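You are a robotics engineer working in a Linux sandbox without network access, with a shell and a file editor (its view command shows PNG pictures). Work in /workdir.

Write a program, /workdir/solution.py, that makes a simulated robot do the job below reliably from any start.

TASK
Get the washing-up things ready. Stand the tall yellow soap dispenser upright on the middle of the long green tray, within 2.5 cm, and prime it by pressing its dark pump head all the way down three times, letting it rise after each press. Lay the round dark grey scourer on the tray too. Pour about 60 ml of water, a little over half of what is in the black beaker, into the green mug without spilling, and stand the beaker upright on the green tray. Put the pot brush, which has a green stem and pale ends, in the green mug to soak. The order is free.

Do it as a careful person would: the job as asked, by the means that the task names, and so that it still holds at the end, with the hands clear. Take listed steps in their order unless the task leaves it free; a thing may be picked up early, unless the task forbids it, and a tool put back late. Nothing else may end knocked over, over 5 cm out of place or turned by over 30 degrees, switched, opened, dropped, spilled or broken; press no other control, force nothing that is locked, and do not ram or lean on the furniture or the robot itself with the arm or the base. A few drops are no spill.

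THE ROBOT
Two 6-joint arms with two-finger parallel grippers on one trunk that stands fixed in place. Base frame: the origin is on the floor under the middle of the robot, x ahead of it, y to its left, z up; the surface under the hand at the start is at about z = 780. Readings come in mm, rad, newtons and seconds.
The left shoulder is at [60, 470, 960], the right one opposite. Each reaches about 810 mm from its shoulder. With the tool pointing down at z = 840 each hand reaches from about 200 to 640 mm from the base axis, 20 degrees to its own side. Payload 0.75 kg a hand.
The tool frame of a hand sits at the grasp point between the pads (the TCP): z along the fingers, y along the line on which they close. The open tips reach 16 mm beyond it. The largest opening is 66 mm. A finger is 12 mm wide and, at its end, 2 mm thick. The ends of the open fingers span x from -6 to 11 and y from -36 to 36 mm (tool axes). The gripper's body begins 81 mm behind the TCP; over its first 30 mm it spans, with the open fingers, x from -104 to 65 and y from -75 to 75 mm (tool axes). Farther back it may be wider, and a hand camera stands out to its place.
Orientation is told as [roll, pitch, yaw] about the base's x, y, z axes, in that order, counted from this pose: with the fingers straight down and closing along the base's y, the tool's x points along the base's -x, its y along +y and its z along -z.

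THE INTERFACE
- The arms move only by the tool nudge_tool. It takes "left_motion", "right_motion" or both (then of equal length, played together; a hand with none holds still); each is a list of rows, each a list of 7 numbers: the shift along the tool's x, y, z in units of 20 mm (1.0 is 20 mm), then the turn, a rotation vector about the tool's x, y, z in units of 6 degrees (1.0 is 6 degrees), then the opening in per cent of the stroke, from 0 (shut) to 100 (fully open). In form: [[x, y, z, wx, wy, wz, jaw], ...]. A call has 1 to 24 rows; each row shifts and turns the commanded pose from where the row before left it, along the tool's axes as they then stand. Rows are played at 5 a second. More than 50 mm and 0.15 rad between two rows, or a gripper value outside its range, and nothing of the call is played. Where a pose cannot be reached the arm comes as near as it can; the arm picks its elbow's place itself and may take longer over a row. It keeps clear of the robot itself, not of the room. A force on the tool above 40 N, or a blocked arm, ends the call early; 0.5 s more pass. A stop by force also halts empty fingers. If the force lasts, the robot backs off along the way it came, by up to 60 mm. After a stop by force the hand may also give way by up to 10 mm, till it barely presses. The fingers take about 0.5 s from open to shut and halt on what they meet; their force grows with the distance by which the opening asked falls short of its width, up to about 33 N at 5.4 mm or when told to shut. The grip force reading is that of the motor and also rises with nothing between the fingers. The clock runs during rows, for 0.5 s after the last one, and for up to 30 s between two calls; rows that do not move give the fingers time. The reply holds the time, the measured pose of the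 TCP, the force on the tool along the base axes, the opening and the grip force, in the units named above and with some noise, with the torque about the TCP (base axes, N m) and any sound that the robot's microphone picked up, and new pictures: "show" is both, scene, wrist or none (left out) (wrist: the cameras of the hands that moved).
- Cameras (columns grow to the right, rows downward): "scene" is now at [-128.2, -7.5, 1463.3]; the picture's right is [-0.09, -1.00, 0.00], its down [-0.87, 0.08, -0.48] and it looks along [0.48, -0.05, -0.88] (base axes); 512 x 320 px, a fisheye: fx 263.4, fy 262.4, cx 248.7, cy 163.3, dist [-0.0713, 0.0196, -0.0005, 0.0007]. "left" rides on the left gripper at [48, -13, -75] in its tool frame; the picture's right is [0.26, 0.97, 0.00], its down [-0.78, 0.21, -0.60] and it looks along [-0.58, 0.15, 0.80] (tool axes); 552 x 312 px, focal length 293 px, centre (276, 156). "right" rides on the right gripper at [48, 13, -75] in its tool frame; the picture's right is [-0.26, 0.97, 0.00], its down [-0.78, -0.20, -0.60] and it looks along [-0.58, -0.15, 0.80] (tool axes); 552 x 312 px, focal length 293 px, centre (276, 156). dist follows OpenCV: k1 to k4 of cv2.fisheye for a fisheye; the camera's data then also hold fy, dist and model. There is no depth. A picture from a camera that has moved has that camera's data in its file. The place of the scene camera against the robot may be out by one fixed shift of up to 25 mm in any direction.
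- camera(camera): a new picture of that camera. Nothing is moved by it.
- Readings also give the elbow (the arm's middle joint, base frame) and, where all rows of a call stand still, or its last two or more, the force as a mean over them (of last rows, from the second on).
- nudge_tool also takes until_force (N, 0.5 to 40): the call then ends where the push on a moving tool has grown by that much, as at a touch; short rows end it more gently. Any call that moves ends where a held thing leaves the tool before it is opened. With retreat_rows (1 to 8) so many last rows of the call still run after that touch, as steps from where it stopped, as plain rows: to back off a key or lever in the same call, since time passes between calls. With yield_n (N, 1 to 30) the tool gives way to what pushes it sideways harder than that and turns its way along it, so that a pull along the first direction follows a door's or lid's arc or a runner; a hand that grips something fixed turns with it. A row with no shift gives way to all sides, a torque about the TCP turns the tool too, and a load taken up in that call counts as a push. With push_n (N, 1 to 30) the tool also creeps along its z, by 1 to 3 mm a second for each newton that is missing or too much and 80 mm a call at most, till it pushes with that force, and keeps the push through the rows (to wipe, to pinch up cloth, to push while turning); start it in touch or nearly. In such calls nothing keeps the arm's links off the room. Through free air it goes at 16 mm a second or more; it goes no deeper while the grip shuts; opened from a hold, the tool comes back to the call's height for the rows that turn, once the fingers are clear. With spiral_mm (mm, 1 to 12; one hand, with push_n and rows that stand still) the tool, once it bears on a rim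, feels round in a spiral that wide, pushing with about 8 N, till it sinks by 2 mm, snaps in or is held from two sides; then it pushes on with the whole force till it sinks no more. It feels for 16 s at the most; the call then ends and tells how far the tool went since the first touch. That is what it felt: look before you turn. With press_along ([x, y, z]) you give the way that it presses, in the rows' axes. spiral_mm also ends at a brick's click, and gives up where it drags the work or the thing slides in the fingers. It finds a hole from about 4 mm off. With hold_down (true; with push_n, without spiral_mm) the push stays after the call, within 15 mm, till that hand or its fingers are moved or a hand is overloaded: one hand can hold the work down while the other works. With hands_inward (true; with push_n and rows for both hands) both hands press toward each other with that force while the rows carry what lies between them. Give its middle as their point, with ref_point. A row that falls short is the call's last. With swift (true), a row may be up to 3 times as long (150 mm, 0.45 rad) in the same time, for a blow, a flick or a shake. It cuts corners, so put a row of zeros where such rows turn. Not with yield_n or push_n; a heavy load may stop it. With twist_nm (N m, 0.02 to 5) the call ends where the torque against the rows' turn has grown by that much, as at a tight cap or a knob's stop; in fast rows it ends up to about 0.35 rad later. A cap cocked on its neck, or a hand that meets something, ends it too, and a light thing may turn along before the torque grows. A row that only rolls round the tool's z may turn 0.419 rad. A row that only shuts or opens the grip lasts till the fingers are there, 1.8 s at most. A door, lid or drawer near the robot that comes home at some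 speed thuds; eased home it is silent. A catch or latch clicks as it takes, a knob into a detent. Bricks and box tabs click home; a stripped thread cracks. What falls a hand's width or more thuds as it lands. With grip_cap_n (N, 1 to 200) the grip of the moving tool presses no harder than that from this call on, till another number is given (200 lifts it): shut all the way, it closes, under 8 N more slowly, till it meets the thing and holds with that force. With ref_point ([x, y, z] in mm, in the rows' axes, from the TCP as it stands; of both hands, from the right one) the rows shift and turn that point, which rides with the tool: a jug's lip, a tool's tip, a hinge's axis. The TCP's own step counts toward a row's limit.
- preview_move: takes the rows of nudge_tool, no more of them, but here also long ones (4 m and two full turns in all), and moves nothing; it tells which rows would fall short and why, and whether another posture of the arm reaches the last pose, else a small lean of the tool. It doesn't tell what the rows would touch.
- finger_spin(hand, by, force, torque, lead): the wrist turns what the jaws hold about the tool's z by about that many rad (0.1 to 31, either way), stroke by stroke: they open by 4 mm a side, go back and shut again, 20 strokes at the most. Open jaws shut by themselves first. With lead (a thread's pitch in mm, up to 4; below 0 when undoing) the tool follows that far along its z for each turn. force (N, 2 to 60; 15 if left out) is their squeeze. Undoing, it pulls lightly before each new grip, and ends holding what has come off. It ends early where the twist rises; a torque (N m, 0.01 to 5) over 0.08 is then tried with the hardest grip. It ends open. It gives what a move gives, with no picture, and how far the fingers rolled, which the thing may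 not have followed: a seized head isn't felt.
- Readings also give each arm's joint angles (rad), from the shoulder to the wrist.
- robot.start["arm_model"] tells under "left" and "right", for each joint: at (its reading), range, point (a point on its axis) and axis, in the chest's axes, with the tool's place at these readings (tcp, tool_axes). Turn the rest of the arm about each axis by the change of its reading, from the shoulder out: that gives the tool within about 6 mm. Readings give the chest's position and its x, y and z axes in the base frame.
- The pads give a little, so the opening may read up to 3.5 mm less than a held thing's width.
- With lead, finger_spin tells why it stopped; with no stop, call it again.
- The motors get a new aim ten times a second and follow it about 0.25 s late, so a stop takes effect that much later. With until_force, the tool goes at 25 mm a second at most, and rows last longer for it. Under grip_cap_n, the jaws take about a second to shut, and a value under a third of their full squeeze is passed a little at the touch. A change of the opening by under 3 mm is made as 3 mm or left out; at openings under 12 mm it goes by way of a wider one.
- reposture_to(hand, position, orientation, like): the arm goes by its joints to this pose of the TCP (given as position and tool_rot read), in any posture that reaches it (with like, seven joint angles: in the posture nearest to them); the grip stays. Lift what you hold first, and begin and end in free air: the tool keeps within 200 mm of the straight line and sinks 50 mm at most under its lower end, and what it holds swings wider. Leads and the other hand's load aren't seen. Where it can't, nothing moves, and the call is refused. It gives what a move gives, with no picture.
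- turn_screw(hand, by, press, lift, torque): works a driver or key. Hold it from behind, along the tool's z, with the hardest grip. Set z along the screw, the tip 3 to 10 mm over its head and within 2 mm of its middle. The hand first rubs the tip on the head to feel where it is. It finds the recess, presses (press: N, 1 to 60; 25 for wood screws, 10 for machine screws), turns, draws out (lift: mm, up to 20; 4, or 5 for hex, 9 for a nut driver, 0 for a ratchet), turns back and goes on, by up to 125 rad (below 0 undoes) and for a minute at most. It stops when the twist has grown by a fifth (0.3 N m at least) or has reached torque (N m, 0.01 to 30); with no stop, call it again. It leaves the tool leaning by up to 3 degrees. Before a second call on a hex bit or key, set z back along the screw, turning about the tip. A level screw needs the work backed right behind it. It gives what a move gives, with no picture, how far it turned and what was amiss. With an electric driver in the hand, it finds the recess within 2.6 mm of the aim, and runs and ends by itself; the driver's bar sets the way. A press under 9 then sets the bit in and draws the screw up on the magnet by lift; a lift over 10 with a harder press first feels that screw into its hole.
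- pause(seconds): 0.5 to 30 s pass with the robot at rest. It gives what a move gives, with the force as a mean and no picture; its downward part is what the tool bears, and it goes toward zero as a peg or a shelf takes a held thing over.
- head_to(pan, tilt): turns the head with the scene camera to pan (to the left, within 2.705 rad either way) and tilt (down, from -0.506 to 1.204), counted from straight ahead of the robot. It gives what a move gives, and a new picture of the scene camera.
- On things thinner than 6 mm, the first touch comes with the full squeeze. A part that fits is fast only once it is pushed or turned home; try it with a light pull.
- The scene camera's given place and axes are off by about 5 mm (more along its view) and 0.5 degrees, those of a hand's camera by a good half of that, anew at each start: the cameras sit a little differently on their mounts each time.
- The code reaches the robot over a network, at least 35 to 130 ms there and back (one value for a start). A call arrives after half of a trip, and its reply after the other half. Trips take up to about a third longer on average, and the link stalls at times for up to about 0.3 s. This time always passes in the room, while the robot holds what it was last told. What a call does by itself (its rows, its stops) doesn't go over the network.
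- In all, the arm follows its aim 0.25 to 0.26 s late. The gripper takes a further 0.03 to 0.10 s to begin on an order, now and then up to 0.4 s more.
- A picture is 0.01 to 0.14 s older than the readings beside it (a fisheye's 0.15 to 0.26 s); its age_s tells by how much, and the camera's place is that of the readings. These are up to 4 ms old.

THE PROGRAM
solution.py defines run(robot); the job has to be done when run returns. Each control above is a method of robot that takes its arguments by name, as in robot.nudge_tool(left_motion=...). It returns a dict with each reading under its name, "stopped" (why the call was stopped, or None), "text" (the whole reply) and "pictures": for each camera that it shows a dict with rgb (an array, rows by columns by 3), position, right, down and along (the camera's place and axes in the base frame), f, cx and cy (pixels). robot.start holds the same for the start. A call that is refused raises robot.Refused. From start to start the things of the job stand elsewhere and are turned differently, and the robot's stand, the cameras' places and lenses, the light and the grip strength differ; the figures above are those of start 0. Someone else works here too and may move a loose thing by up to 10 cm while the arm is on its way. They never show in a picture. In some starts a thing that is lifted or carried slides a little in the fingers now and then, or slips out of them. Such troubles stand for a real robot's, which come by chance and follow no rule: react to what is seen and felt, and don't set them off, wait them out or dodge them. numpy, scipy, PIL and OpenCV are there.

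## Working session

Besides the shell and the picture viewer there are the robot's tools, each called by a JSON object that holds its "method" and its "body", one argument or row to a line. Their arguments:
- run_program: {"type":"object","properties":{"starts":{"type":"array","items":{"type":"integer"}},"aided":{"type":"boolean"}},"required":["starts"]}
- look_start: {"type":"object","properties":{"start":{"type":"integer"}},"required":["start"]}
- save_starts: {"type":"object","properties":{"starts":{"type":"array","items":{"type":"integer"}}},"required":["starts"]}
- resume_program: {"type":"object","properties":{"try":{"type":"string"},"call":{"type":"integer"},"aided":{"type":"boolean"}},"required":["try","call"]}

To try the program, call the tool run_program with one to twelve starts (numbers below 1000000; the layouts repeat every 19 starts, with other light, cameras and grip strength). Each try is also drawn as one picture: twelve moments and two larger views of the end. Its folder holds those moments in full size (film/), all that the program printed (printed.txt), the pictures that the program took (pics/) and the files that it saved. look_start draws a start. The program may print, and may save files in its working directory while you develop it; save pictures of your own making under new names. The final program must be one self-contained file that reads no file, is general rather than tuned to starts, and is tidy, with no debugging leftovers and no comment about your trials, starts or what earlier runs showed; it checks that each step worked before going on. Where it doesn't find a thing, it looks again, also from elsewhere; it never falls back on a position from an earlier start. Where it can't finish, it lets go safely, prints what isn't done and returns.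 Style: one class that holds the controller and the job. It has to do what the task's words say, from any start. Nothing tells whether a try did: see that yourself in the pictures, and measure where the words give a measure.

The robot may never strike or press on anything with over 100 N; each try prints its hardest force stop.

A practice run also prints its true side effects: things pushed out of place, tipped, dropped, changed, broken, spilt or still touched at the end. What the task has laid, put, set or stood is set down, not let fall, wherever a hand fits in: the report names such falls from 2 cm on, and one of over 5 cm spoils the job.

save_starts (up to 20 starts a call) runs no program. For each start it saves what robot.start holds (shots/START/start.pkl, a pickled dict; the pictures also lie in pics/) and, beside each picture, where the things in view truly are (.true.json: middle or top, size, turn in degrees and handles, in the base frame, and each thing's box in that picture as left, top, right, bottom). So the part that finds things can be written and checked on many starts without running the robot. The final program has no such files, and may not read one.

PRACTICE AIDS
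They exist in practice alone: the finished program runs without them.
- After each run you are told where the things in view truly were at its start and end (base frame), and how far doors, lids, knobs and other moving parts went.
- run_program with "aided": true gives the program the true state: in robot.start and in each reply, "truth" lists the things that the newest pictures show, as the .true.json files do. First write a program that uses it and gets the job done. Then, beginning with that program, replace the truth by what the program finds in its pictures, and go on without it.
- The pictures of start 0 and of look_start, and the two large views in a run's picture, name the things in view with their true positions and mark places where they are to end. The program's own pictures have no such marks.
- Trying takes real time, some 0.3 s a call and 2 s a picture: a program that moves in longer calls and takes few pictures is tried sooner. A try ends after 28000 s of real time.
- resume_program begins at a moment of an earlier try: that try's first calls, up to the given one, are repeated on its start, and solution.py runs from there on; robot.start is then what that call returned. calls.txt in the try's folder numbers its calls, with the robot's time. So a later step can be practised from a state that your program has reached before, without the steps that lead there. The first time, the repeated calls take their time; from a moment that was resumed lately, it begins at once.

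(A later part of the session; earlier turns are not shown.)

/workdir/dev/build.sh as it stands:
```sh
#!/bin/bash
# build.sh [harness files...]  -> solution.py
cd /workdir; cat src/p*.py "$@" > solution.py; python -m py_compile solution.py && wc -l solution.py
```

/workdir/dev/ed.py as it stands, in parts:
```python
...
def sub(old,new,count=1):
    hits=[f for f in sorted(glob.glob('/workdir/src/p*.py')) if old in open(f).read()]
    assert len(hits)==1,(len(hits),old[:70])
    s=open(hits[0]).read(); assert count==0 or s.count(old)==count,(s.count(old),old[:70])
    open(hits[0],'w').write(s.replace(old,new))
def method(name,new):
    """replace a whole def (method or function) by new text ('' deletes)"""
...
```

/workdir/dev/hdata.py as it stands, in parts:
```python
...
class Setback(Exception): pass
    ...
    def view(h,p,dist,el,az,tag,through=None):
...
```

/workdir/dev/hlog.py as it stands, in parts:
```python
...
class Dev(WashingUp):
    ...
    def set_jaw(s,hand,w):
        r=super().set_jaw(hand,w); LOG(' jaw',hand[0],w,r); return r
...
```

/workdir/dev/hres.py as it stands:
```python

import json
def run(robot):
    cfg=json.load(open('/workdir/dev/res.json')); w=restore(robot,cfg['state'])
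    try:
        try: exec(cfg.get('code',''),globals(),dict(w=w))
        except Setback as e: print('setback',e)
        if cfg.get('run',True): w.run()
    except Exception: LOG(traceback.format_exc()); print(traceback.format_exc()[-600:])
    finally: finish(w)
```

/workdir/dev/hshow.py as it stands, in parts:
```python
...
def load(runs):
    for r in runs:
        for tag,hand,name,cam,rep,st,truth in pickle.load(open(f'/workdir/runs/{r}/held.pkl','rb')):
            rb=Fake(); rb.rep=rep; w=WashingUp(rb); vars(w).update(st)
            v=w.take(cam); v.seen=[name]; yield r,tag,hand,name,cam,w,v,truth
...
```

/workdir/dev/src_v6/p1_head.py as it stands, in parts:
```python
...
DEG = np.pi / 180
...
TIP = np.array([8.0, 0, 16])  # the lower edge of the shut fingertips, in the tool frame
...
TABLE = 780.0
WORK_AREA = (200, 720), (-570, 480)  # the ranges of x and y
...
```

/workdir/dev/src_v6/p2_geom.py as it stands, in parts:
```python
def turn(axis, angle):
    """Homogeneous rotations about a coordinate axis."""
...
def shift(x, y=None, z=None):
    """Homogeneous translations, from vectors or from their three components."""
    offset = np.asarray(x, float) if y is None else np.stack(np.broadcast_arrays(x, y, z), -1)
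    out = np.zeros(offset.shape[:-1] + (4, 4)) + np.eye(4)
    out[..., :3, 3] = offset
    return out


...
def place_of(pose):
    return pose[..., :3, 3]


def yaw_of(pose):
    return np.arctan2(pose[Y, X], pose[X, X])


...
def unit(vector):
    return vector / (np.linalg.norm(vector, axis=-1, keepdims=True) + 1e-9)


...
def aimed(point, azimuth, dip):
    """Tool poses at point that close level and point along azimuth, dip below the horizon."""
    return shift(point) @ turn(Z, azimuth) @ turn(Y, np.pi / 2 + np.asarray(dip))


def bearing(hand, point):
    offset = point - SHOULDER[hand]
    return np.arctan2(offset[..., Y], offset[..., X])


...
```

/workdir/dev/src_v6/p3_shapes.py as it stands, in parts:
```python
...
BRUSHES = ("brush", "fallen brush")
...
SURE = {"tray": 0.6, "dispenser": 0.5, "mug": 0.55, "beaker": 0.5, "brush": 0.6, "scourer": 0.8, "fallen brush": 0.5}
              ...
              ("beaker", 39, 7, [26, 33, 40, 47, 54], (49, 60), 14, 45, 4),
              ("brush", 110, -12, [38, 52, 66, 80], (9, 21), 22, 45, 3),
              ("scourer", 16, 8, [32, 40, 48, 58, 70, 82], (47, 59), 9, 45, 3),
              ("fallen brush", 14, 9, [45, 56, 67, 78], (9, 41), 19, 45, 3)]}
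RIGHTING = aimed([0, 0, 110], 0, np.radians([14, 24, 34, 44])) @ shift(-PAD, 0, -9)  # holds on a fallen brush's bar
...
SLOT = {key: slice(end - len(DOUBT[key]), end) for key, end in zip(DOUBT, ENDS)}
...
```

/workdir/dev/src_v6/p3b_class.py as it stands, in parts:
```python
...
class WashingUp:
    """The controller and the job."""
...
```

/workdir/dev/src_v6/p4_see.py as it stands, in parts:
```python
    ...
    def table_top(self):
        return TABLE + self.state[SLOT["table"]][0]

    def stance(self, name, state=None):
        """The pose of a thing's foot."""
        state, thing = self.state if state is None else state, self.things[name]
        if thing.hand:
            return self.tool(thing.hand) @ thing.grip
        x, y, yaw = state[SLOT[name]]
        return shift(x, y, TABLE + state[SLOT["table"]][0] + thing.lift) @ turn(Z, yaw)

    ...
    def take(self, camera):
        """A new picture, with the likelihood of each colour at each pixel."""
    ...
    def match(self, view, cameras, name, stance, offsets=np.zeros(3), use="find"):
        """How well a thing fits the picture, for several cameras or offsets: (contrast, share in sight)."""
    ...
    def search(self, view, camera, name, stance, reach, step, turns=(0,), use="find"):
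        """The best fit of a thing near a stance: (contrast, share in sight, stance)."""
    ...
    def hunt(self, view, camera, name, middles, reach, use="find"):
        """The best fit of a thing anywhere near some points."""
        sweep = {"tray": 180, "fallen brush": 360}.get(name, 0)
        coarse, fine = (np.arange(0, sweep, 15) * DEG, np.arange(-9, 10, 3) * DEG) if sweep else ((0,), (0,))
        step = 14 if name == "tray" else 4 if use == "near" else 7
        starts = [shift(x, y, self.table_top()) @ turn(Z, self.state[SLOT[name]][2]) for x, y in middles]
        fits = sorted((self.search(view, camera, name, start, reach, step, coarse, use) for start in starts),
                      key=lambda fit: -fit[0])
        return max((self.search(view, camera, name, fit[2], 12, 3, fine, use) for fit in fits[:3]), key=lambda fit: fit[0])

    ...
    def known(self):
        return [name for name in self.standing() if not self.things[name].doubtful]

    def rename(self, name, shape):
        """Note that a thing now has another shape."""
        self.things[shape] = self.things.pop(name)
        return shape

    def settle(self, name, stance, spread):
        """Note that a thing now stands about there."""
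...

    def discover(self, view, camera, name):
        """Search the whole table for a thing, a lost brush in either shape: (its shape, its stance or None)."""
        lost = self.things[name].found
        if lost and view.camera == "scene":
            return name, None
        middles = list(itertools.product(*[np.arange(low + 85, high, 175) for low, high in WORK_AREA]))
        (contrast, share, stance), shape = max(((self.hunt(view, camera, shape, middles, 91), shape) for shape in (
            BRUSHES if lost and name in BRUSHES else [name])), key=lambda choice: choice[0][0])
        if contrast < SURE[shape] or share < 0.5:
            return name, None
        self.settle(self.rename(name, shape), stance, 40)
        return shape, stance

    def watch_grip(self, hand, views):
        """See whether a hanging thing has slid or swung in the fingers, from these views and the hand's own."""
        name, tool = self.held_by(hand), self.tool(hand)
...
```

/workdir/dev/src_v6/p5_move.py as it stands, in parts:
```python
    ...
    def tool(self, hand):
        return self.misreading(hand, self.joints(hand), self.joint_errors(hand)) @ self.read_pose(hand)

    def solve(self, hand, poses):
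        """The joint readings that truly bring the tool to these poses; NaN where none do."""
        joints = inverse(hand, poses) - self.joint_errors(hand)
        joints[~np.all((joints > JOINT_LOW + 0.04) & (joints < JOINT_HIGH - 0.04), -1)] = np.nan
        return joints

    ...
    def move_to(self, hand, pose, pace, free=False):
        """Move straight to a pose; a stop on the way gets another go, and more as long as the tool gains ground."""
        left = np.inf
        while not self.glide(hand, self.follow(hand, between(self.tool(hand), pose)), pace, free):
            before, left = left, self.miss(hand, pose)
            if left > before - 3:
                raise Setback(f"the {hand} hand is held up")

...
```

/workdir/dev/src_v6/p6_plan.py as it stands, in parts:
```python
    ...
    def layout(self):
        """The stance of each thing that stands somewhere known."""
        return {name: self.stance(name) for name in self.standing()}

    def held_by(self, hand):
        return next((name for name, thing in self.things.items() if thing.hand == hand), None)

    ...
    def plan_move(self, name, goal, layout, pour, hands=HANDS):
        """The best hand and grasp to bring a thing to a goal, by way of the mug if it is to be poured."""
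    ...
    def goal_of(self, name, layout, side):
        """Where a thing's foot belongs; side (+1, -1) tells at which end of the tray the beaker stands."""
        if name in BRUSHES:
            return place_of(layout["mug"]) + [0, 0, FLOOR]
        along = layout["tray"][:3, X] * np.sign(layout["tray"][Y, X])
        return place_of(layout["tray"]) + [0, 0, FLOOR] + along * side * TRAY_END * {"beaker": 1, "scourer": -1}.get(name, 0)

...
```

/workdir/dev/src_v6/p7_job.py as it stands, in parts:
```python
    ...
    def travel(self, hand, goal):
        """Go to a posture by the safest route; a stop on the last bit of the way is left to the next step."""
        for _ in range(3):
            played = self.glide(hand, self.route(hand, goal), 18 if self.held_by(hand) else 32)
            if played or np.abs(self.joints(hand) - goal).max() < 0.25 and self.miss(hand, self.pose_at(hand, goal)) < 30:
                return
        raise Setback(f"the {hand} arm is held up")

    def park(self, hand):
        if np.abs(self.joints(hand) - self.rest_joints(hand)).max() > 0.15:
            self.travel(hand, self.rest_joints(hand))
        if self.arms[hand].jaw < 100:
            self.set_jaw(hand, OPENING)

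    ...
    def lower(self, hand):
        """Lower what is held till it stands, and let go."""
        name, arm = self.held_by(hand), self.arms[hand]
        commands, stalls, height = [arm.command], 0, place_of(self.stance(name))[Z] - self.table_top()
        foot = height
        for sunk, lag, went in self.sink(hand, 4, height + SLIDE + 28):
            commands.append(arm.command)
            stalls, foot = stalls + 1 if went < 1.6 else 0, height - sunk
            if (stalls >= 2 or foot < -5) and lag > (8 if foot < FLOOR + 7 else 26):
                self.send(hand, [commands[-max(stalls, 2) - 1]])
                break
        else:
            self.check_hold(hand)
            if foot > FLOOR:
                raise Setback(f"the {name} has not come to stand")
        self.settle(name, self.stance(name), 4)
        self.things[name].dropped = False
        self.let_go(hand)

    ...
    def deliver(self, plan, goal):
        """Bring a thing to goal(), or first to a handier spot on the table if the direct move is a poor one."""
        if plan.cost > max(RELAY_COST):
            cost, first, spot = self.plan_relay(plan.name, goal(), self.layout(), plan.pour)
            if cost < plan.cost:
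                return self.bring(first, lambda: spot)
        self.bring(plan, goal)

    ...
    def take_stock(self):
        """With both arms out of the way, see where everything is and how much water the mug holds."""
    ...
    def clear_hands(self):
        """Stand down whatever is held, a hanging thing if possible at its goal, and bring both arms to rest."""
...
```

View /workdir/m0.png

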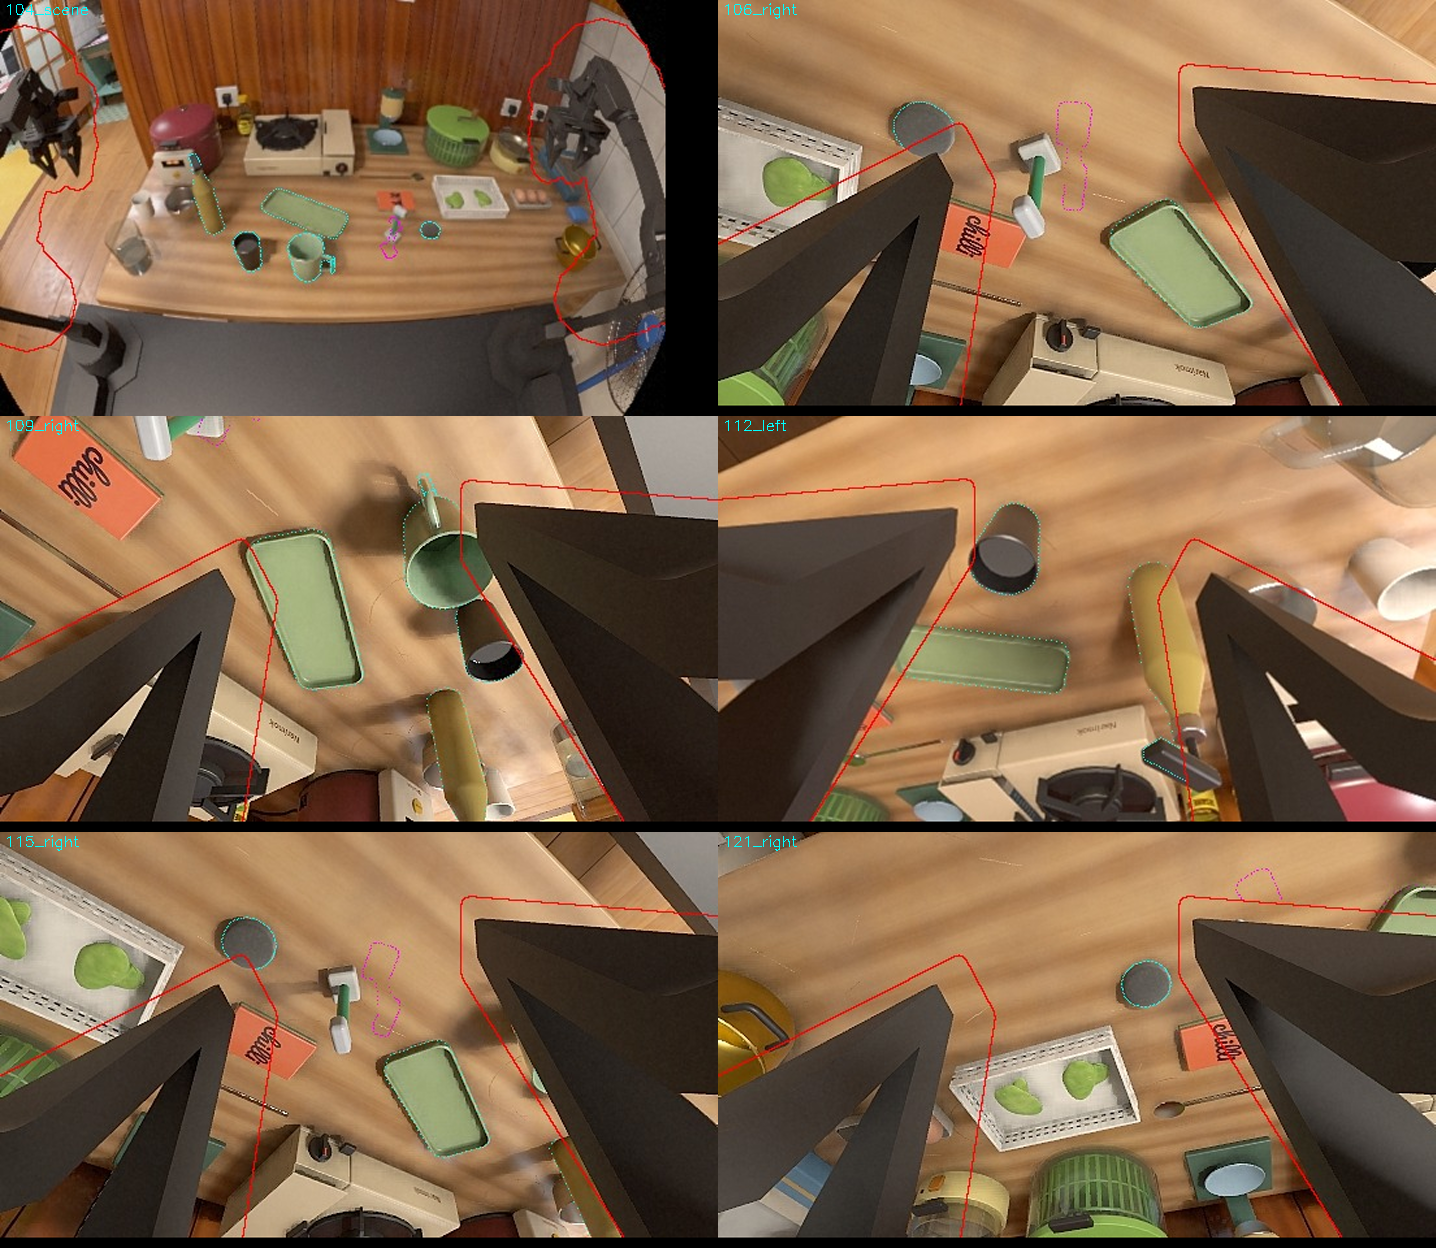

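```bash
cd /workdir && cat dev/ctest.py | head -40; cat > dev/offv.py <<'EOF'
# offline view from a logged run:  w,view = offv(RUN, CALL)
import pickle,sys,glob
src=''.join(open(f).read() for f in sorted(glob.glob('/workdir/src/p*.py')))
exec(src)
def offv(run,call):
    calls,pics=pickle.load(open(glob.glob(f'/workdir/runs/{run}*/log.pkl')[0],'rb'))
    n,cam,rep,rd,state,doubt,things=[p for p in pics if p[0]==call][0]
    class R:
        start=rd
        def camera(s,camera): return rep
    w=WashingUp(R()); w.state,w.doubt=state.copy(),doubt.copy(); w.things={k:SimpleNamespace(**t) for k,t in things.items()}
    w.wood['scene']=np.zeros(3)
    return w,w.take(cam)
EOF
cat > /tmp/d1.py <<'EOF'
exec(open('/workdir/dev/offv.py').read())
for call in (106,115):
    w,v=offv('064',call)
    middles = list(itertools.product(*[np.arange(low + 85, high, 175) for low, high in WORK_AREA]))
    print('yaw',w.state[SLOT['brush']][2]/DEG, place_of(w.stance('brush')))
    for sh in BRUSHES:
        c,s,st=w.hunt(v,v.eye,sh,middles,91); print(call,sh,c,s,place_of(st),yaw_of(st)/DEG)
    st=shift(48,-16.5,0)@w.stance('brush')
    for a in range(0,180,15):
        c,s,x=w.search(v,v.eye,'brush',st@turn(Z,a*DEG),9,1.5); print('   ',a,round(c,2),round(s,2),place_of(x-st))
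EOF
export OMP_NUM_THREADS=1 OPENBLAS_NUM_THREADS=1; python /tmp/d1.py
```

```text
"""close looks before a grasp: with the expected place displaced, the look must not confirm it"""
import sys,re,copy
sys.path.insert(0,'/workdir/dev'); from replay import *
rng=np.random.default_rng(0); only=sys.argv[2:]; res={}
for d in sorted(glob.glob('/workdir/runs/'+sys.argv[1])):
    run=d.split('/')[-1]; want={}; name=None
    for l in open(d+'/log.txt'):
        p=l.split()
        if len(p)<3: continue
        if p[1]=='PICK_UP': name=p[2] if p[2]!='fallen' else None
        elif p[1] in('jaw','SETBACK'): name=None
        elif name and p[1]=='look' and p[2]!='scene' and (not only or name in only): want[int(p[0])]=name
    for n,w,v,T in views(run,list(want)):
        name=want[n]; st,P=w.state.copy(),w.doubt.copy(); th=copy.deepcopy(w.things); true=place_of(w.stance(name)); out=[]
        m=w.match(v,w.camera_pose(v,st),name,w.stance(name),use='near' if name=='dispenser' else 'find')
        for dist in (0,12,25,50,90):
            a=rng.uniform(0,7); w.state=st.copy(); w.doubt=P.copy(); w.things=copy.deepcopy(th); w.state[SLOT[name]][:2]+=dist*np.array([np.cos(a),np.sin(a)]); exp=place_of(w.stance(name))
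            s=name in w.look(v.camera).seen; e=np.linalg.norm(place_of(w.stance(name))-true)
            k='-' if not s else 'ok' if e<4 else 'far' if np.linalg.norm(place_of(w.stance(name))-exp)>15 else 'BAD'
            out.append(k+('' if k in('-','ok') else '%.0f'%e)); res.setdefault((name,dist),[]).append(k)
        w.state,w.doubt,w.things=st,P,th
        if out[0]!='ok' or any('BAD' in o for o in out[2:]) or m[0]<.45: print(run,n,name,'%.2f/%.2f'%m,*out,flush=True)
for k in sorted(res): print(k,dict(collections.Counter(res[k])))
yaw -161.23161254312936 [ 399.71520154 -194.62970548  779.46455735]
106 brush 0.7045659096010269 1.0 [ 442.         -212.          779.46455735] -161.23161254312936
106 fallen brush 0.8663119494915008 0.35714285714285715 [706.         463.         779.46455735] 57.76838745687065
    0 0.7 1.0 [-6.  0.  0.]
    15 0.74 1.0 [-4.5  0.   0. ]
    30 0.8 1.0 [-4.5  0.   0. ]
    45 0.77 1.0 [-4.5  0.   0. ]
    60 0.73 1.0 [-3.  -1.5  0. ]
    75 0.65 1.0 [-3.  0.  0.]
    90 0.66 1.0 [-4.5  0.   0. ]
    105 0.59 1.0 [-4.5  0.   0. ]
    120 0.59 1.0 [-6.   1.5  0. ]
    135 0.57 1.0 [-6.   1.5  0. ]
    150 0.63 1.0 [-1.5  3.   0. ]
    165 0.66 1.0 [0.  1.5 0. ]
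yaw -161.20674292309548 [ 399.70075725 -195.09351032  779.08121925]
115 brush 0.5989135323148785 1.0 [ 449.         -209.          779.08121925] -161.20674292309548
115 fallen brush 0.7042655944824219 0.5714285714285714 [708.         478.         779.08121925] 60.793257076904524
    0 0.63 1.0 [0.  1.5 0. ]
    15 0.77 1.0 [-4.5  0.   0. ]
    30 0.72 1.0 [-4.5  0.   0. ]
    45 0.63 1.0 [-3.   1.5  0. ]
    60 0.5 1.0 [0. 0. 0.]
    75 0.5 1.0 [-3.  3.  0.]
    90 0.45 1.0 [ 0.  -1.5  0. ]
    105 0.48 1.0 [-1.5  1.5  0. ]
    120 0.43 1.0 [0. 0. 0.]
    135 0.45 1.0 [ 0.  -1.5  0. ]
    150 0.45 1.0 [ 1.5 -1.5  0. ]
    165 0.49 1.0 [-6.  -1.5  0. ]
```

```bash
cd /workdir && cat > /tmp/e.py <<'EOF'
exec(open('/workdir/dev/ed.py').read())
sub('''        coarse, fine = (np.arange(0, sweep, 15) * DEG, np.arange(-9, 10, 3) * DEG) if sweep else ((0,), (0,))
''','''        coarse = np.arange(0, max(sweep, 1), 15) * DEG
        fine = DEG * np.array(range(-9, 10, 3) if sweep else range(-60, 91, 30) if name == "brush" else [0])
''')
method('discover','''    def discover(self, view, camera, name):
        """Search the table for a thing, a lost brush in either shape: (its shape, its stance or None)."""
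        lost = self.things[name].found
        middles = [(x, y) for x, y in itertools.product(*[np.arange(low + 85, high, 175) for low, high in WORK_AREA])
                   if unit(place_of(camera) - [x, y, TABLE])[Z] > 0.55]
        if not middles or lost and view.camera == "scene":
            return name, None
        fits = {shape: self.hunt(view, camera, shape, middles, 91) for shape in (BRUSHES if lost and name in BRUSHES else [name])}
        sure = [shape for shape, (contrast, share, _) in fits.items() if contrast > SURE[shape] and share > 0.5]
        if not sure:
            return name, None
        shape = max(sure, key=lambda shape: fits[shape][0])
        self.settle(self.rename(name, shape), fits[shape][2], 40)
        return shape, fits[shape][2]
''')
EOF
python /tmp/e.py; cat dev/ed.py; cat dev/dtest.py | head -30
cat > /tmp/d1.py <<'EOF'
exec(open('/workdir/dev/offv.py').read())
for call in (106,109,112,115,118,121):
    w,v=offv('064',call)
    sh,st=w.discover(v,v.eye,'brush'); print(call,sh,None if st is None else (place_of(st),yaw_of(st)/DEG,w.match(v,v.eye,sh,st)))
EOF
export OMP_NUM_THREADS=1 OPENBLAS_NUM_THREADS=1; python /tmp/d1.py
```

```text
import glob
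def sub(old,new,count=1):
    hits=[f for f in sorted(glob.glob('/workdir/src/p*.py')) if old in open(f).read()]
    assert len(hits)==1,(len(hits),old[:70])
    s=open(hits[0]).read(); assert count==0 or s.count(old)==count,(s.count(old),old[:70])
    open(hits[0],'w').write(s.replace(old,new))
def method(name,new):
    """replace a whole def (method or function) by new text ('' deletes)"""
    import re
    for f in sorted(glob.glob('/workdir/src/p*.py')):
        s=open(f).read(); m=re.search(r'^( *)def %s\(.*?(?=^\1(?:def |# |class )|^[^\s]|\Z)'%name,s[0:],re.S|re.M) if False else None
        L=s.split('\n')
        for i,l in enumerate(L):
            if re.match(r' *def %s\('%name,l) and len(l)-len(l.lstrip()) in (0,4):
                ind=len(l)-len(l.lstrip()); j=i+1
                while j<len(L) and (not L[j].strip() or len(L[j])-len(L[j].lstrip())>ind): j+=1
                k=j
                while not L[k-1].strip(): k-=1
                new=new.strip('\n')
                L[i:(k if new else j)]=new.split('\n') if new else []
                open(f,'w').write('\n'.join(L)); return
    raise KeyError(name)
from vtest import *
import json
from multiprocessing import Pool
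def one(s):
    if isinstance(s,int):
        st=pickle.load(open(f'/workdir/shots/{s}/start.pkl','rb')); T={}
        for c in('scene','left','right'): T.update(truth_of(json.load(open(f'/workdir/shots/{s}/pics/000_{c}.true.json'))['things']))
    else:
        st=pickle.load(open(s+'/log.pkl','rb'))[0][2]; T=truth_of(st['truth']); s=s[-11:]
    r=Fake(st); r.reply=st; w=WashingUp(r); v=w.look('scene'); cam=w.camera_pose(v,w.state); out=[]; sc={}
    for n in PARTS:
        if n not in T: continue
        if not w.things[n].found: out.append(n+' none'); continue
        e=np.linalg.norm(w.state[SLOT[n]][:2]-T[n][:2]); m=w.match(v,cam,n,w.stance(n))
        if e>45: out.append(f'{n} WRONG {w.state[SLOT[n]][:2]} {m[0]:.2f}/{m[1]:.2f}')
        else: sc[n]=m[0]
    return s,out,sc
R=Pool(2).map(one,list(range(59))+sorted(glob.glob('/workdir/runs/01[34]_*')))
print('; '.join(f'{s}: {" ".join(o)}' for s,o,_ in R if o))
for n in PARTS: print(n,np.percentile([100*r[2][n] for r in R if n in r[2]],[0,5,20,50]))
106 brush (array([ 442.        , -212.        ,  779.46455735]), np.float64(-131.23161254312936), (np.float64(0.7619590626822578), np.float64(1.0)))
109 brush None
112 brush None
115 brush (array([ 443.        , -212.        ,  779.08121925]), np.float64(-131.20674292309548), (np.float64(0.7480850592255592), np.float64(1.0)))
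118 brush None
121 brush None
```

```bash
cd /workdir && export OMP_NUM_THREADS=1 OPENBLAS_NUM_THREADS=1; head -12 dev/vtest.py; dev/build.sh; cd dev; time python dtest.py 2>&1 | tail -12; cd ..; 
cat > dev/hfall.py <<'EOF'

def topple(w,d,hand='right'):
    p=place_of(w.stance('brush')); u=np.array([np.cos(d*DEG),np.sin(d*DEG),0]); b=bearing(hand,p)
    a=aimed(p-45*u+[0,0,122],b,75*DEG); w.set_jaw(hand,0)
    w.travel(hand,w.solve(hand,shift(0,0,70)@a)); w.move_to(hand,a,12); w.move_to(hand,shift(105*u)@a,24); w.move_to(hand,shift(105*u+[0,0,100])@a,20); w.park(hand)
    w.things['brush'].dropped=w.things['brush'].doubtful=True
    t=w.robot.truth['brush']; print('toppled',d,t['centre'],t['yaw'],t.get('tilt'))
def fall_test(w,dirs):
    w.in_mug,w.presses=60,3
    for n in('dispenser','beaker','scourer'): w.failures[n]=99
    w.take_stock(); home=place_of(w.stance('brush'))
    for d in dirs:
        topple(w,d); w.failures['brush']=w.failures['fallen brush']=0
        if d is dirs[-1]: break
        for k in range(4):
            try:
                w.clear_hands(); w.take_stock()
                if 'brush' in w.known(): break
                if 'fallen brush' not in w.known(): continue
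                w.task='fallen brush'; g=w.goal_of('brush',w.layout(),1); p=w.plan_move('fallen brush',g,w.layout(),False); print('cost %.1f'%p.cost)
                def goal(): return home if w.held_by('left')=='brush' or w.held_by('right')=='brush' else g
                w.deliver(p,goal)
            except Setback as e: print('setback',e)
        t=w.robot.truth['brush']; print(' ->',t['centre'],t.get('tilt'))
        if 'brush' not in w.known(): break
EOF
echo '{"state":"/workdir/runs/055_start35/st/12_take_stock.pkl","code":"fall_test(w,[-40,180,100,10,-90,40])","run":true}' > dev/res.json; dev/build.sh dev/hlog.py dev/hfall.py dev/hres.py
```

```text
import sys,pickle,glob,time,os
sys.path.insert(0,'/workdir/dev')
src=''.join(open('/workdir/src/'+f).read() for f in sorted(os.listdir('/workdir/src')) if f.endswith('.py'))
exec(compile(src,'all','exec'))
np.set_printoptions(precision=1,suppress=True,linewidth=200)
TN={'soap dispenser':'dispenser','sponge tray':'tray','tea mug':'mug','beaker':'beaker','pot brush':'brush','steel scourer':'scourer'}
def truth_of(T):
    out={}
    for t in T:
        if t['name'] in TN:
            n=TN[t['name']]; c=np.array(t['centre'][:2],float); y=t['yaw']*DEG
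            if n=='mug': c-=15*np.array([np.cos(y),np.sin(y)])
1637 solution.py
    r = func(a, **kwargs)
    result = _quantile(arr,
                       quantiles=q,
    ...<2 lines>...
                       out=out,
                       weights=wgt)
    slices_having_nans = np.isnan(arr[-1, ...])
                                  ~~~^^^^^^^^^
IndexError: index -1 is out of bounds for axis 0 with size 0
1792 solution.py
real	0m55.925s
user	1m34.059s
sys	0m4.198s
```

{"method": "resume_program", "body": {
  "try": "055_start35",
  "call": 12,
  "aided": true
}}

```text
start 35: the program ran to its end; ended at 309 s after 171 calls; force stops 1, the hardest at 52 N; side effects: none; picture: runs/065_start35/film.png
truly, at the start (base frame, mm): soap dispenser middle [488.0, 276.0, 887.0], turned -60.0 degrees; sponge tray middle [534.0, 25.0, 788.0], turned -118.0 degrees; soap pump middle [473.0, 267.0, 1024.0], slid to -0.0 (shut 0.0, open 14.0); steel scourer middle [465.0, -319.0, 793.0], turned -103.0 degrees; beaker middle [370.0, 154.0, 823.0], turned 103.0 degrees; tea mug middle [344.0, 0.0, 828.0], turned -107.0 degrees; pot brush middle [386.0, -209.0, 839.0], turned -37.0 degrees; water jug middle [350.0, 460.0, 845.0], turned -90.0 degrees; rice measure middle [540.0, 520.0, 815.0], turned -90.0 degrees; steel rice bowl middle [545.0, 385.0, 808.0], turned -90.0 degrees
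truly, at the end (base frame, mm): soap dispenser middle [488.0, 276.0, 887.0], turned -60.0 degrees; sponge tray middle [534.0, 25.0, 788.0], turned -118.0 degrees; soap pump middle [473.0, 267.0, 1024.0], slid to -0.0 (shut 0.0, open 14.0); steel scourer middle [465.0, -319.0, 793.0], turned -103.0 degrees; beaker middle [370.0, 154.0, 823.0], turned 103.0 degrees; tea mug middle [344.0, -1.0, 828.0], turned -108.0 degrees; pot brush middle [352.0, 14.0, 843.0], turned -90.0 degrees; water jug middle [350.0, 460.0, 845.0], turned -90.0 degrees; rice measure middle [540.0, 520.0, 815.0], turned -90.0 degrees
truly, parts that move: soap pump slides from 0 (shut) to 14 (open) mm: -0 at the start, -0 to -0 on the way, -0 at the end; table stove knob turns from 0 (shut) to 150 (open) degrees: 0 at the start, 0 to 0 on the way, 0 at the end; cartridge lock lever slides from 0 (shut) to 28 (open) mm: 27.7 at the start, 27.7 to 27.7 on the way, 27.7 at the end; cartridge cover turns from 0 (shut) to 115 (open) degrees: -0 at the start, -0 to -0 on the way, -0 at the end
toppled -40 [445.0, -262.0, 839.0] -45.0 0
 -> [445.0, -262.0, 839.0] 0
toppled 180 [445.0, -262.0, 839.0] -44.0 0
 -> [445.0, -262.0, 839.0] 0
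toppled 100 [432.0, -179.0, 839.0] -46.0 0
 -> [432.0, -179.0, 839.0] 0
toppled 10 [486.0, -134.0, 801.0] -50.0 85
cost inf
setback the fallen brush is not between the fingers
cost inf
setback the fallen brush is not between the fingers
cost inf
setback the fallen brush is not between the fingers
cost inf
 -> [298.0, -261.0, 793.0] 95
Not done: the dispenser is not in its place; the beaker is not in its place; the scourer is not in its place.
moved:bru@5:79 moved:bru@30:85 moved:bru@41:81 falR falR falR falR stop@124:stopped in r falR slid:bru@142:229 calls 171 t 309 cpu 33
```

```bash
cd /workdir && sed -i 's/^for n in PARTS: print/for n in DOUBT.keys()\&PARTS.keys(): print/' dev/dtest.py; grep -n "" runs/065_start35/log.txt | sed -n '55,190p' | cut -d: -f2- | grep -v "glide l" | cut -c1-200; ls runs/065_start35/ov
```

```text
 43  glide r 1 at [ 289. -469. 1180.] miss [-0.7  0.7  0.2] q [  1. -20.  88.  -1. 112.  -3.] w 0.0
 44  jaw r 66.0 65.6
 44 TAKE_STOCK
 45 look scene tra 0.93/0.9 dis 0.85/1.0 mug 0.78/0.9 bea 0.66/1.0 sco 0.90/1.0 bru!-0.04/1.0  | bru[-50.3 -42.7]
 45 SEEK brush
 46  glide r 1 at [ 328. -218. 1048.] miss [ 0.1  0.2 -1.6] q [44.  0. 92. -2. 85.  1.] w 65.6
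 47 look right tra 0.85/0.9 sco 0.99/1.0 fal 0.65/1.0  | fal[12.6  6.8]
 48  glide r 1 at [ 290. -470. 1180.] miss [-0.1 -0.1  0.4] q [  1. -20.  88.  -1. 112.  -3.] w 65.6
 48 BRING fallen brush right cost 0.2 dip 78
 48 EXAMINE right mug
 49  glide r 1 at [ 269.  -58. 1031.] miss [0.7 2.4 0.6] q [64. 19. 71. -1. 88.  1.] w 65.6
 50 look right tra 0.77/0.3 dis 0.76/0.6 mug 0.78/1.0 bea 0.66/1.0 fal 0.69/0.8  | fal[12.7  5.5]
 50 EXAMINE right fallen brush
 51  glide r 1 at [ 423. -157.  958.] miss [ 1.8 -1.5  1.9] q [42. 23. 77. -1. 77.  0.] w 65.6
 52 look right tra 0.88/0.6 sco!0.66/0.2 fal 0.59/1.0  | fal[12.2  5.6]
 52 PICK_UP fallen brush right cost 0.1 dip 78
 53  glide r 1 at [ 487. -131.  867.] miss [-1.  -1.7  0.1] q [39. 35. 76. -1. 57. -4.] w 65.6
 54 look scene tra 0.92/0.8 dis 0.90/1.0 mug 0.80/0.9 bea 0.71/1.0 sco 0.89/1.0 fal 0.76/0.5  | fal[12.1  5. ]
 55 look right tra 0.84/0.7 fal 0.89/0.6  | fal[11.6  5.2]
 56  glide r 3 at [ 490. -127.  838.] miss [ 0.5 -0.4  0.2] q [39. 39. 75. -1. 53. -5.] w 65.6
 57 look right tra 0.76/0.6 fal 0.85/0.7  | fal[11.7  5.1]
 58  glide r 3 at [ 495. -123.  805.] miss [-0.1 -0.3  0.1] q [39. 43. 74. -1. 50. -5.] w 65.6
 59  jaw r 0 9.0
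 59 SETBACK in pick_up the fallen brush is not between the fingers
 59 SETBACK in bring the fallen brush is not between the fingers
 59 LET_GO right
 60  jaw r 66.0 65.8
 61  glide r 6 at [ 486. -130.  868.] miss [ 0.  -0.2 -0.3] q [38. 35. 76. -0. 56. -5.] w 65.8
 62  glide r 1 at [ 289. -469. 1179.] miss [-1.2  0.5 -0.8] q [  0. -20.  88.  -1. 112.  -3.] w 65.8
 62 TAKE_STOCK
 63 look scene tra 0.94/0.8 dis 0.85/1.0 mug 0.78/0.9 bea 0.68/1.0 sco 0.89/1.0 fal 0.88/1.0  | fal[10.8  4.3]
 63 BRING fallen brush right cost 0.1 dip 78
 63 EXAMINE right mug
 64  glide r 1 at [ 267.  -60. 1031.] miss [ 1.   0.7 -0.6] q [63. 19. 71. -1. 88.  0.] w 65.8
 65 look right tra 0.82/0.3 dis 0.69/0.6 mug 0.78/1.0 bea 0.68/1.0 fal 0.69/0.8  | fal[11.  4.]
 65 EXAMINE right fallen brush
 66  glide r 1 at [ 416. -160.  958.] miss [ 1.  -0.1  0.2] q [41. 23. 79. -1. 76. -1.] w 65.8
 67 look right tra 0.83/0.6 sco 0.90/0.3 fal 0.58/1.0  | fal[10.6  4.3]
 67 PICK_UP fallen brush right cost 0.1 dip 78
 68  glide r 1 at [ 483. -133.  868.] miss [-1.7 -0.7 -0.5] q [39. 35. 76. -1. 56. -5.] w 65.8
 69 look scene tra 0.92/0.8 dis 0.92/1.0 mug 0.79/0.9 bea 0.71/1.0 sco 0.89/1.0 fal 0.86/0.5  | fal[10.7  3.9]
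 70 look right tra 0.80/0.7 fal 0.89/0.6  | fal[10.5  4.1]
 71  glide r 3 at [ 490. -127.  840.] miss [1.  1.6 1.8] q [39. 39. 76. -1. 53. -5.] w 65.8
 72  glide r 1 at [ 491. -128.  840.] miss [2.2 0.9 1.8] q [38. 39. 76. -1. 53. -5.] w 65.8
 73  glide r 1 at [ 489. -128.  838.] miss [0.1 0.6 0.1] q [38. 39. 76. -0. 53. -6.] w 65.8
 74 look right tra 0.76/0.6 fal 0.85/0.7  | fal[10.6  4. ]
 75  glide r 3 at [ 492. -126.  805.] miss [-2.  -1.7 -0.4] q [38. 43. 75. -0. 50. -5.] w 65.8
 76  jaw r 0 9.0
 76 SETBACK in pick_up the fallen brush is not between the fingers
 76 SETBACK in bring the fallen brush is not between the fingers
 76 LET_GO right
 77  jaw r 66.0 65.8
 78  glide r 6 at [ 483. -134.  864.] miss [-0.7 -0.5 -4. ] q [39. 35. 77. -1. 56. -5.] w 65.8
 79  glide r 1 at [ 289. -469. 1178.] miss [-1.1  0.8 -2.4] q [  1. -20.  88.  -1. 112.  -3.] w 65.8
 79 TAKE_STOCK
 80 look scene tra 0.94/0.9 dis 0.90/1.0 mug 0.78/0.9 bea 0.67/1.0 sco 0.89/1.0 fal 0.87/1.0  | fal[9.9 4.3]
 80 BRING fallen brush right cost 0.1 dip 78
 80 EXAMINE right mug
 81  glide r 1 at [ 266.  -64. 1031.] miss [-0.4 -1.9 -1.3] q [63. 18. 71. -1. 88.  0.] w 65.8
 82 look right tra 0.79/0.3 dis 0.74/0.6 mug 0.78/1.0 bea 0.66/1.0 fal 0.71/0.8  | fal[10.3  4.3]
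 82 EXAMINE right fallen brush
 83  glide r 1 at [ 418. -162.  960.] miss [ 2.7 -0.9  1.7] q [41. 23. 79. -1. 76. -1.] w 65.8
 84 look right tra 0.83/0.6 sco 0.90/0.3 fal 0.55/1.0  | fal[10.   4.3]
 84 PICK_UP fallen brush right cost 0.1 dip 78
 85  glide r 1 at [ 483. -134.  870.] miss [-1.2 -0.3  1. ] q [39. 35. 76. -0. 57. -5.] w 65.8
 86 look scene tra 0.91/0.8 dis 0.88/1.0 mug 0.79/0.9 bea 0.71/1.0 sco 0.88/1.0 fal 0.82/0.5  | fal[10.1  4. ]
 87 look right tra 0.83/0.7 fal 0.89/0.6  | fal[10.1  4. ]
 88  glide r 3 at [ 492. -129.  841.] miss [3.1 0.6 2.8] q [38. 39. 76. -0. 52. -5.] w 65.8
 89  glide r 1 at [ 489. -131.  838.] miss [-0.6 -0.9 -0.8] q [38. 39. 76.  0. 53. -6.] w 65.8
 90 look right tra 0.78/0.6 fal 0.82/0.7  | fal[10.2  3.9]
 91  glide r 3 at [ 494. -128.  804.] miss [-0.9 -2.1 -1.6] q [38. 43. 75. -0. 50. -5.] w 65.8
 92   TRUE fallen brush loose [ 3. -2.  0.] tilt 86.0 w None z 3.9
 92  jaw r 0 8.8
 92 SETBACK in pick_up the fallen brush is not between the fingers
 92 SETBACK in bring the fallen brush is not between the fingers
 92 LET_GO right
 93  jaw r 66.0 66.0
 94  glide r 6 at [ 484. -134.  864.] miss [-0.2  0.2 -3.2] q [38. 36. 77. -0. 56. -5.] w 66.0
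 95  glide r 1 at [ 290. -470. 1178.] miss [ 0.1  0.2 -1.5] q [  0. -20.  87.  -1. 112.  -3.] w 66.0
 95 TAKE_STOCK
 96 look scene tra 0.94/0.9 dis 0.89/1.0 mug 0.78/0.9 bea 0.68/1.0 sco 0.89/1.0 fal 0.92/1.0  | fal[9.5 4.2]
 96 BRING fallen brush right cost 0.1 dip 78
 96 EXAMINE right mug
 97  glide r 1 at [ 266.  -63. 1030.] miss [-0.3 -0.8 -2.3] q [63. 19. 71. -1. 88.  0.] w 66.0
 98 look right tra 0.76/0.3 dis 0.73/0.6 mug 0.79/1.0 bea 0.66/1.0 fal 0.73/0.8  | fal[10.1  4.5]
 98 EXAMINE right fallen brush
 99  glide r 1 at [ 418. -162.  958.] miss [ 2.   0.5 -0. ] q [41. 23. 78. -1. 76. -1.] w 66.0
100 look right tra 0.87/0.6 sco 0.90/0.3 fal 0.67/1.0  | fal[9.3 4.1]
100 PICK_UP fallen brush right cost 0.1 dip 78
101  glide r 1 at [ 485. -136.  872.] miss [ 0.7 -1.3  2.8] q [38. 35. 77. -0. 56. -5.] w 66.0
102 look scene tra 0.92/0.8 dis 0.86/1.0 mug 0.78/0.9 bea 0.71/1.0 sco 0.90/1.0 fal 0.93/0.5  | fal[9.3 3.8]
103 look right tra 0.81/0.7 fal 0.86/0.6  | fal[9.3 3.7]
104  glide r 3 at [ 490. -132.  840.] miss [ 0.9 -0.8  1.1] q [38. 39. 76. -0. 52. -5.] w 66.0
105 look right tra 0.78/0.6 fal 0.82/0.7  | fal[9.4 3.6]
106  glide r 3 at [ 495. -127.  805.] miss [ 0.6 -0.2  0.2] q [38. 43. 75. -0. 49. -5.] w 66.0
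107  jaw r 0 9.2
108   TRUE fallen brush in hand [-1.  -1.   0.1] tilt 85.2 w 9.2 z 32.9
108  glide r 3 at [ 494. -127.  834.] miss [-1.6 -0.9 -6.1] q [38. 40. 74. -1. 54. -5.] w 9.2
109 look scene tra 0.91/0.8 dis 0.89/1.0 mug 0.78/0.9 bea 0.70/1.0 sco 0.87/1.0  | fal[9.1 3. ]
109 PUT_DOWN right
111  glide r 1 at [ 301. -245.  851.] miss [-0.3  2.4  0.3] q [ 40.   3. 132.   9.  33. -37.] w 9.2
111 CONFIRM right
112 look scene tra 0.96/0.9 dis 0.88/1.0 mug 0.77/0.9 bea 0.68/1.0  | fal[7.8 5.2]
113  glide r 2 at [ 300. -248.  834.] miss [-0.6 -0.8 -0. ] q [ 39.   6. 133.  10.  30. -40.] w 9.2
113 LOWER right
124   STOP stopped in row 1 (right hand): the force on the tool passed its limit at 52 N (the readings are from after the stop); the commanded pose is now the measured one []
125  sink [2.9, 4.3, 4.2, 3.9, 4.2, 3.7, 4.4, 3.3, 2.5, 0.1] drift [  0.1  -0.6 -33.4] z -5.7 F [0.9, 3.5, -6.7]
125 LET_GO right
126  jaw r 28.2 28.2
127  glide r 6 at [ 291. -264.  860.] miss [-3.  -1.2 -3.6] q [ 37.  -1. 135.  11.  36. -41.] w 28.2
128  glide r 1 at [ 291. -469. 1177.] miss [ 0.6  1.2 -3.5] q [  0. -19.  88.  -0. 112.  -4.] w 28.2
129  jaw r 66.0 66.0
129 TAKE_STOCK
130 look scene tra 0.95/0.9 dis 0.89/1.0 mug 0.77/0.9 bea 0.68/1.0 sco 0.90/1.0 fal 0.92/1.0  | 
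130 BRING fallen brush right cost 0.9 dip 74
130 EXAMINE right mug
131  glide r 1 at [ 266.  -61. 1035.] miss [0.2 0.3 2.3] q [63. 18. 71. -1. 88.  0.] w 66.0
132 look right tra 0.78/0.3 dis 0.77/0.6 mug 0.81/1.0 bea 0.66/1.0  | 
132 EXAMINE right fallen brush
133  glide r 1 at [ 221. -296.  958.] miss [ 0.4  0.2 -0.7] q [ 47. -21. 131.  -1.  67.   2.] w 66.0
134 look right tra 0.77/0.7 mug 0.62/0.3 fal 0.79/1.0  | 
134 PICK_UP fallen brush right cost 0.8 dip 64
135  glide r 1 at [ 327. -178.  862.] miss [-2.5 -0.7  0.8] q [ 51.  33.  85.  -7.  87. -18.] w 66.0
136 look scene tra 0.96/0.6 dis 0.88/1.0 mug 0.77/0.9 bea 0.69/1.0 sco 0.75/0.5 fal 0.92/0.9  | 
137 look right fal 0.76/0.4  | 
138  glide r 3 at [ 326. -189.  833.] miss [ 1.   0.6 -0.9] q [ 50.  34.  89.  -8.  81. -18.] w 66.0
139 look right fal 0.71/0.4  | 
140  glide r 3 at [ 318. -203.  803.] miss [-0.3  0.2 -0.2] q [ 50.  35.  94.  -8.  75. -18.] w 66.0
141  jaw r 0 33.2
142   TRUE brush in hand [-186.  -128.    35.2] tilt 2.5 w 33.2 z -13.0
142  glide r 3 at [ 319. -203.  835.] miss [ 0.3 -0.4 -2.1] q [ 50.  32.  93.  -8.  80. -18.] w 33.2
143 look scene tra 0.96/0.7 dis 0.86/1.0 mug 0.77/0.9 bea 0.68/1.0  | bru[-20.3 -54.8]
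144   grip brush ['scene'] centre err [ 1.8 -0.7  2.8] -> [ 1.8 -0.7  2.8] true tilt 95 est 92
144 PUT_DOWN right
148   TRUE brush in hand [ 7.2 -2.4 -1.8] tilt 1.4 w 33.2 z 130.0
148  glide r 3 at [ 336.   18. 1034.] miss [-0.9 -0.5  0.6] q [ 79.  31.  73. -68.  73.  94.] w 33.2
001_scene.jpg
009_scene.jpg
011_right.jpg
014_right.jpg
023_scene.jpg
025_right.jpg
034_scene.jpg
036_right.jpg
045_scene.jpg
047_right.jpg
050_right.jpg
052_right.jpg
054_scene.jpg
055_right.jpg
057_right.jpg
063_scene.jpg
065_right.jpg
067_right.jpg
069_scene.jpg
070_right.jpg
074_right.jpg
080_scene.jpg
082_right.jpg
084_right.jpg
086_scene.jpg
087_right.jpg
090_right.jpg
096_scene.jpg
098_right.jpg
100_right.jpg
102_scene.jpg
103_right.jpg
105_right.jpg
109_scene.jpg
112_scene.jpg
130_scene.jpg
132_right.jpg
134_right.jpg
136_scene.jpg
137_right.jpg
139_right.jpg
143_scene.jpg
144_right_held.jpg
149_scene.jpg
151_left.jpg
153_scene.jpg
154_right_held.jpg
171_scene.jpg
```

```bash
cd /workdir && cat > /tmp/e.py <<'EOF'
exec(open('/workdir/dev/ed.py').read())
sub('''("fallen brush", 14, 9, [45, 56, 67, 78], (9, 41), 19, 45, 3)''','''("fallen brush", 14, 9, [45, 56, 67, 78], (6, 44), 19, 45, 3)''')
sub('''[38, 52, 66, 80], (9, 21), 22''','''[38, 52, 66, 80], (7, 21), 22''')
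sub('''            stalls, foot = stalls + 1 if went < 1.6 else 0, height - sunk
''','''            stalls, foot = stalls + 1 if went < 1.6 else 0, height - sunk
            if place_of(self.tool(hand) @ shift(TIP))[Z] < self.table_top() + 5:
                break
''')
EOF
python /tmp/e.py; dev/build.sh dev/hlog.py
```

```text
1759 solution.py
```

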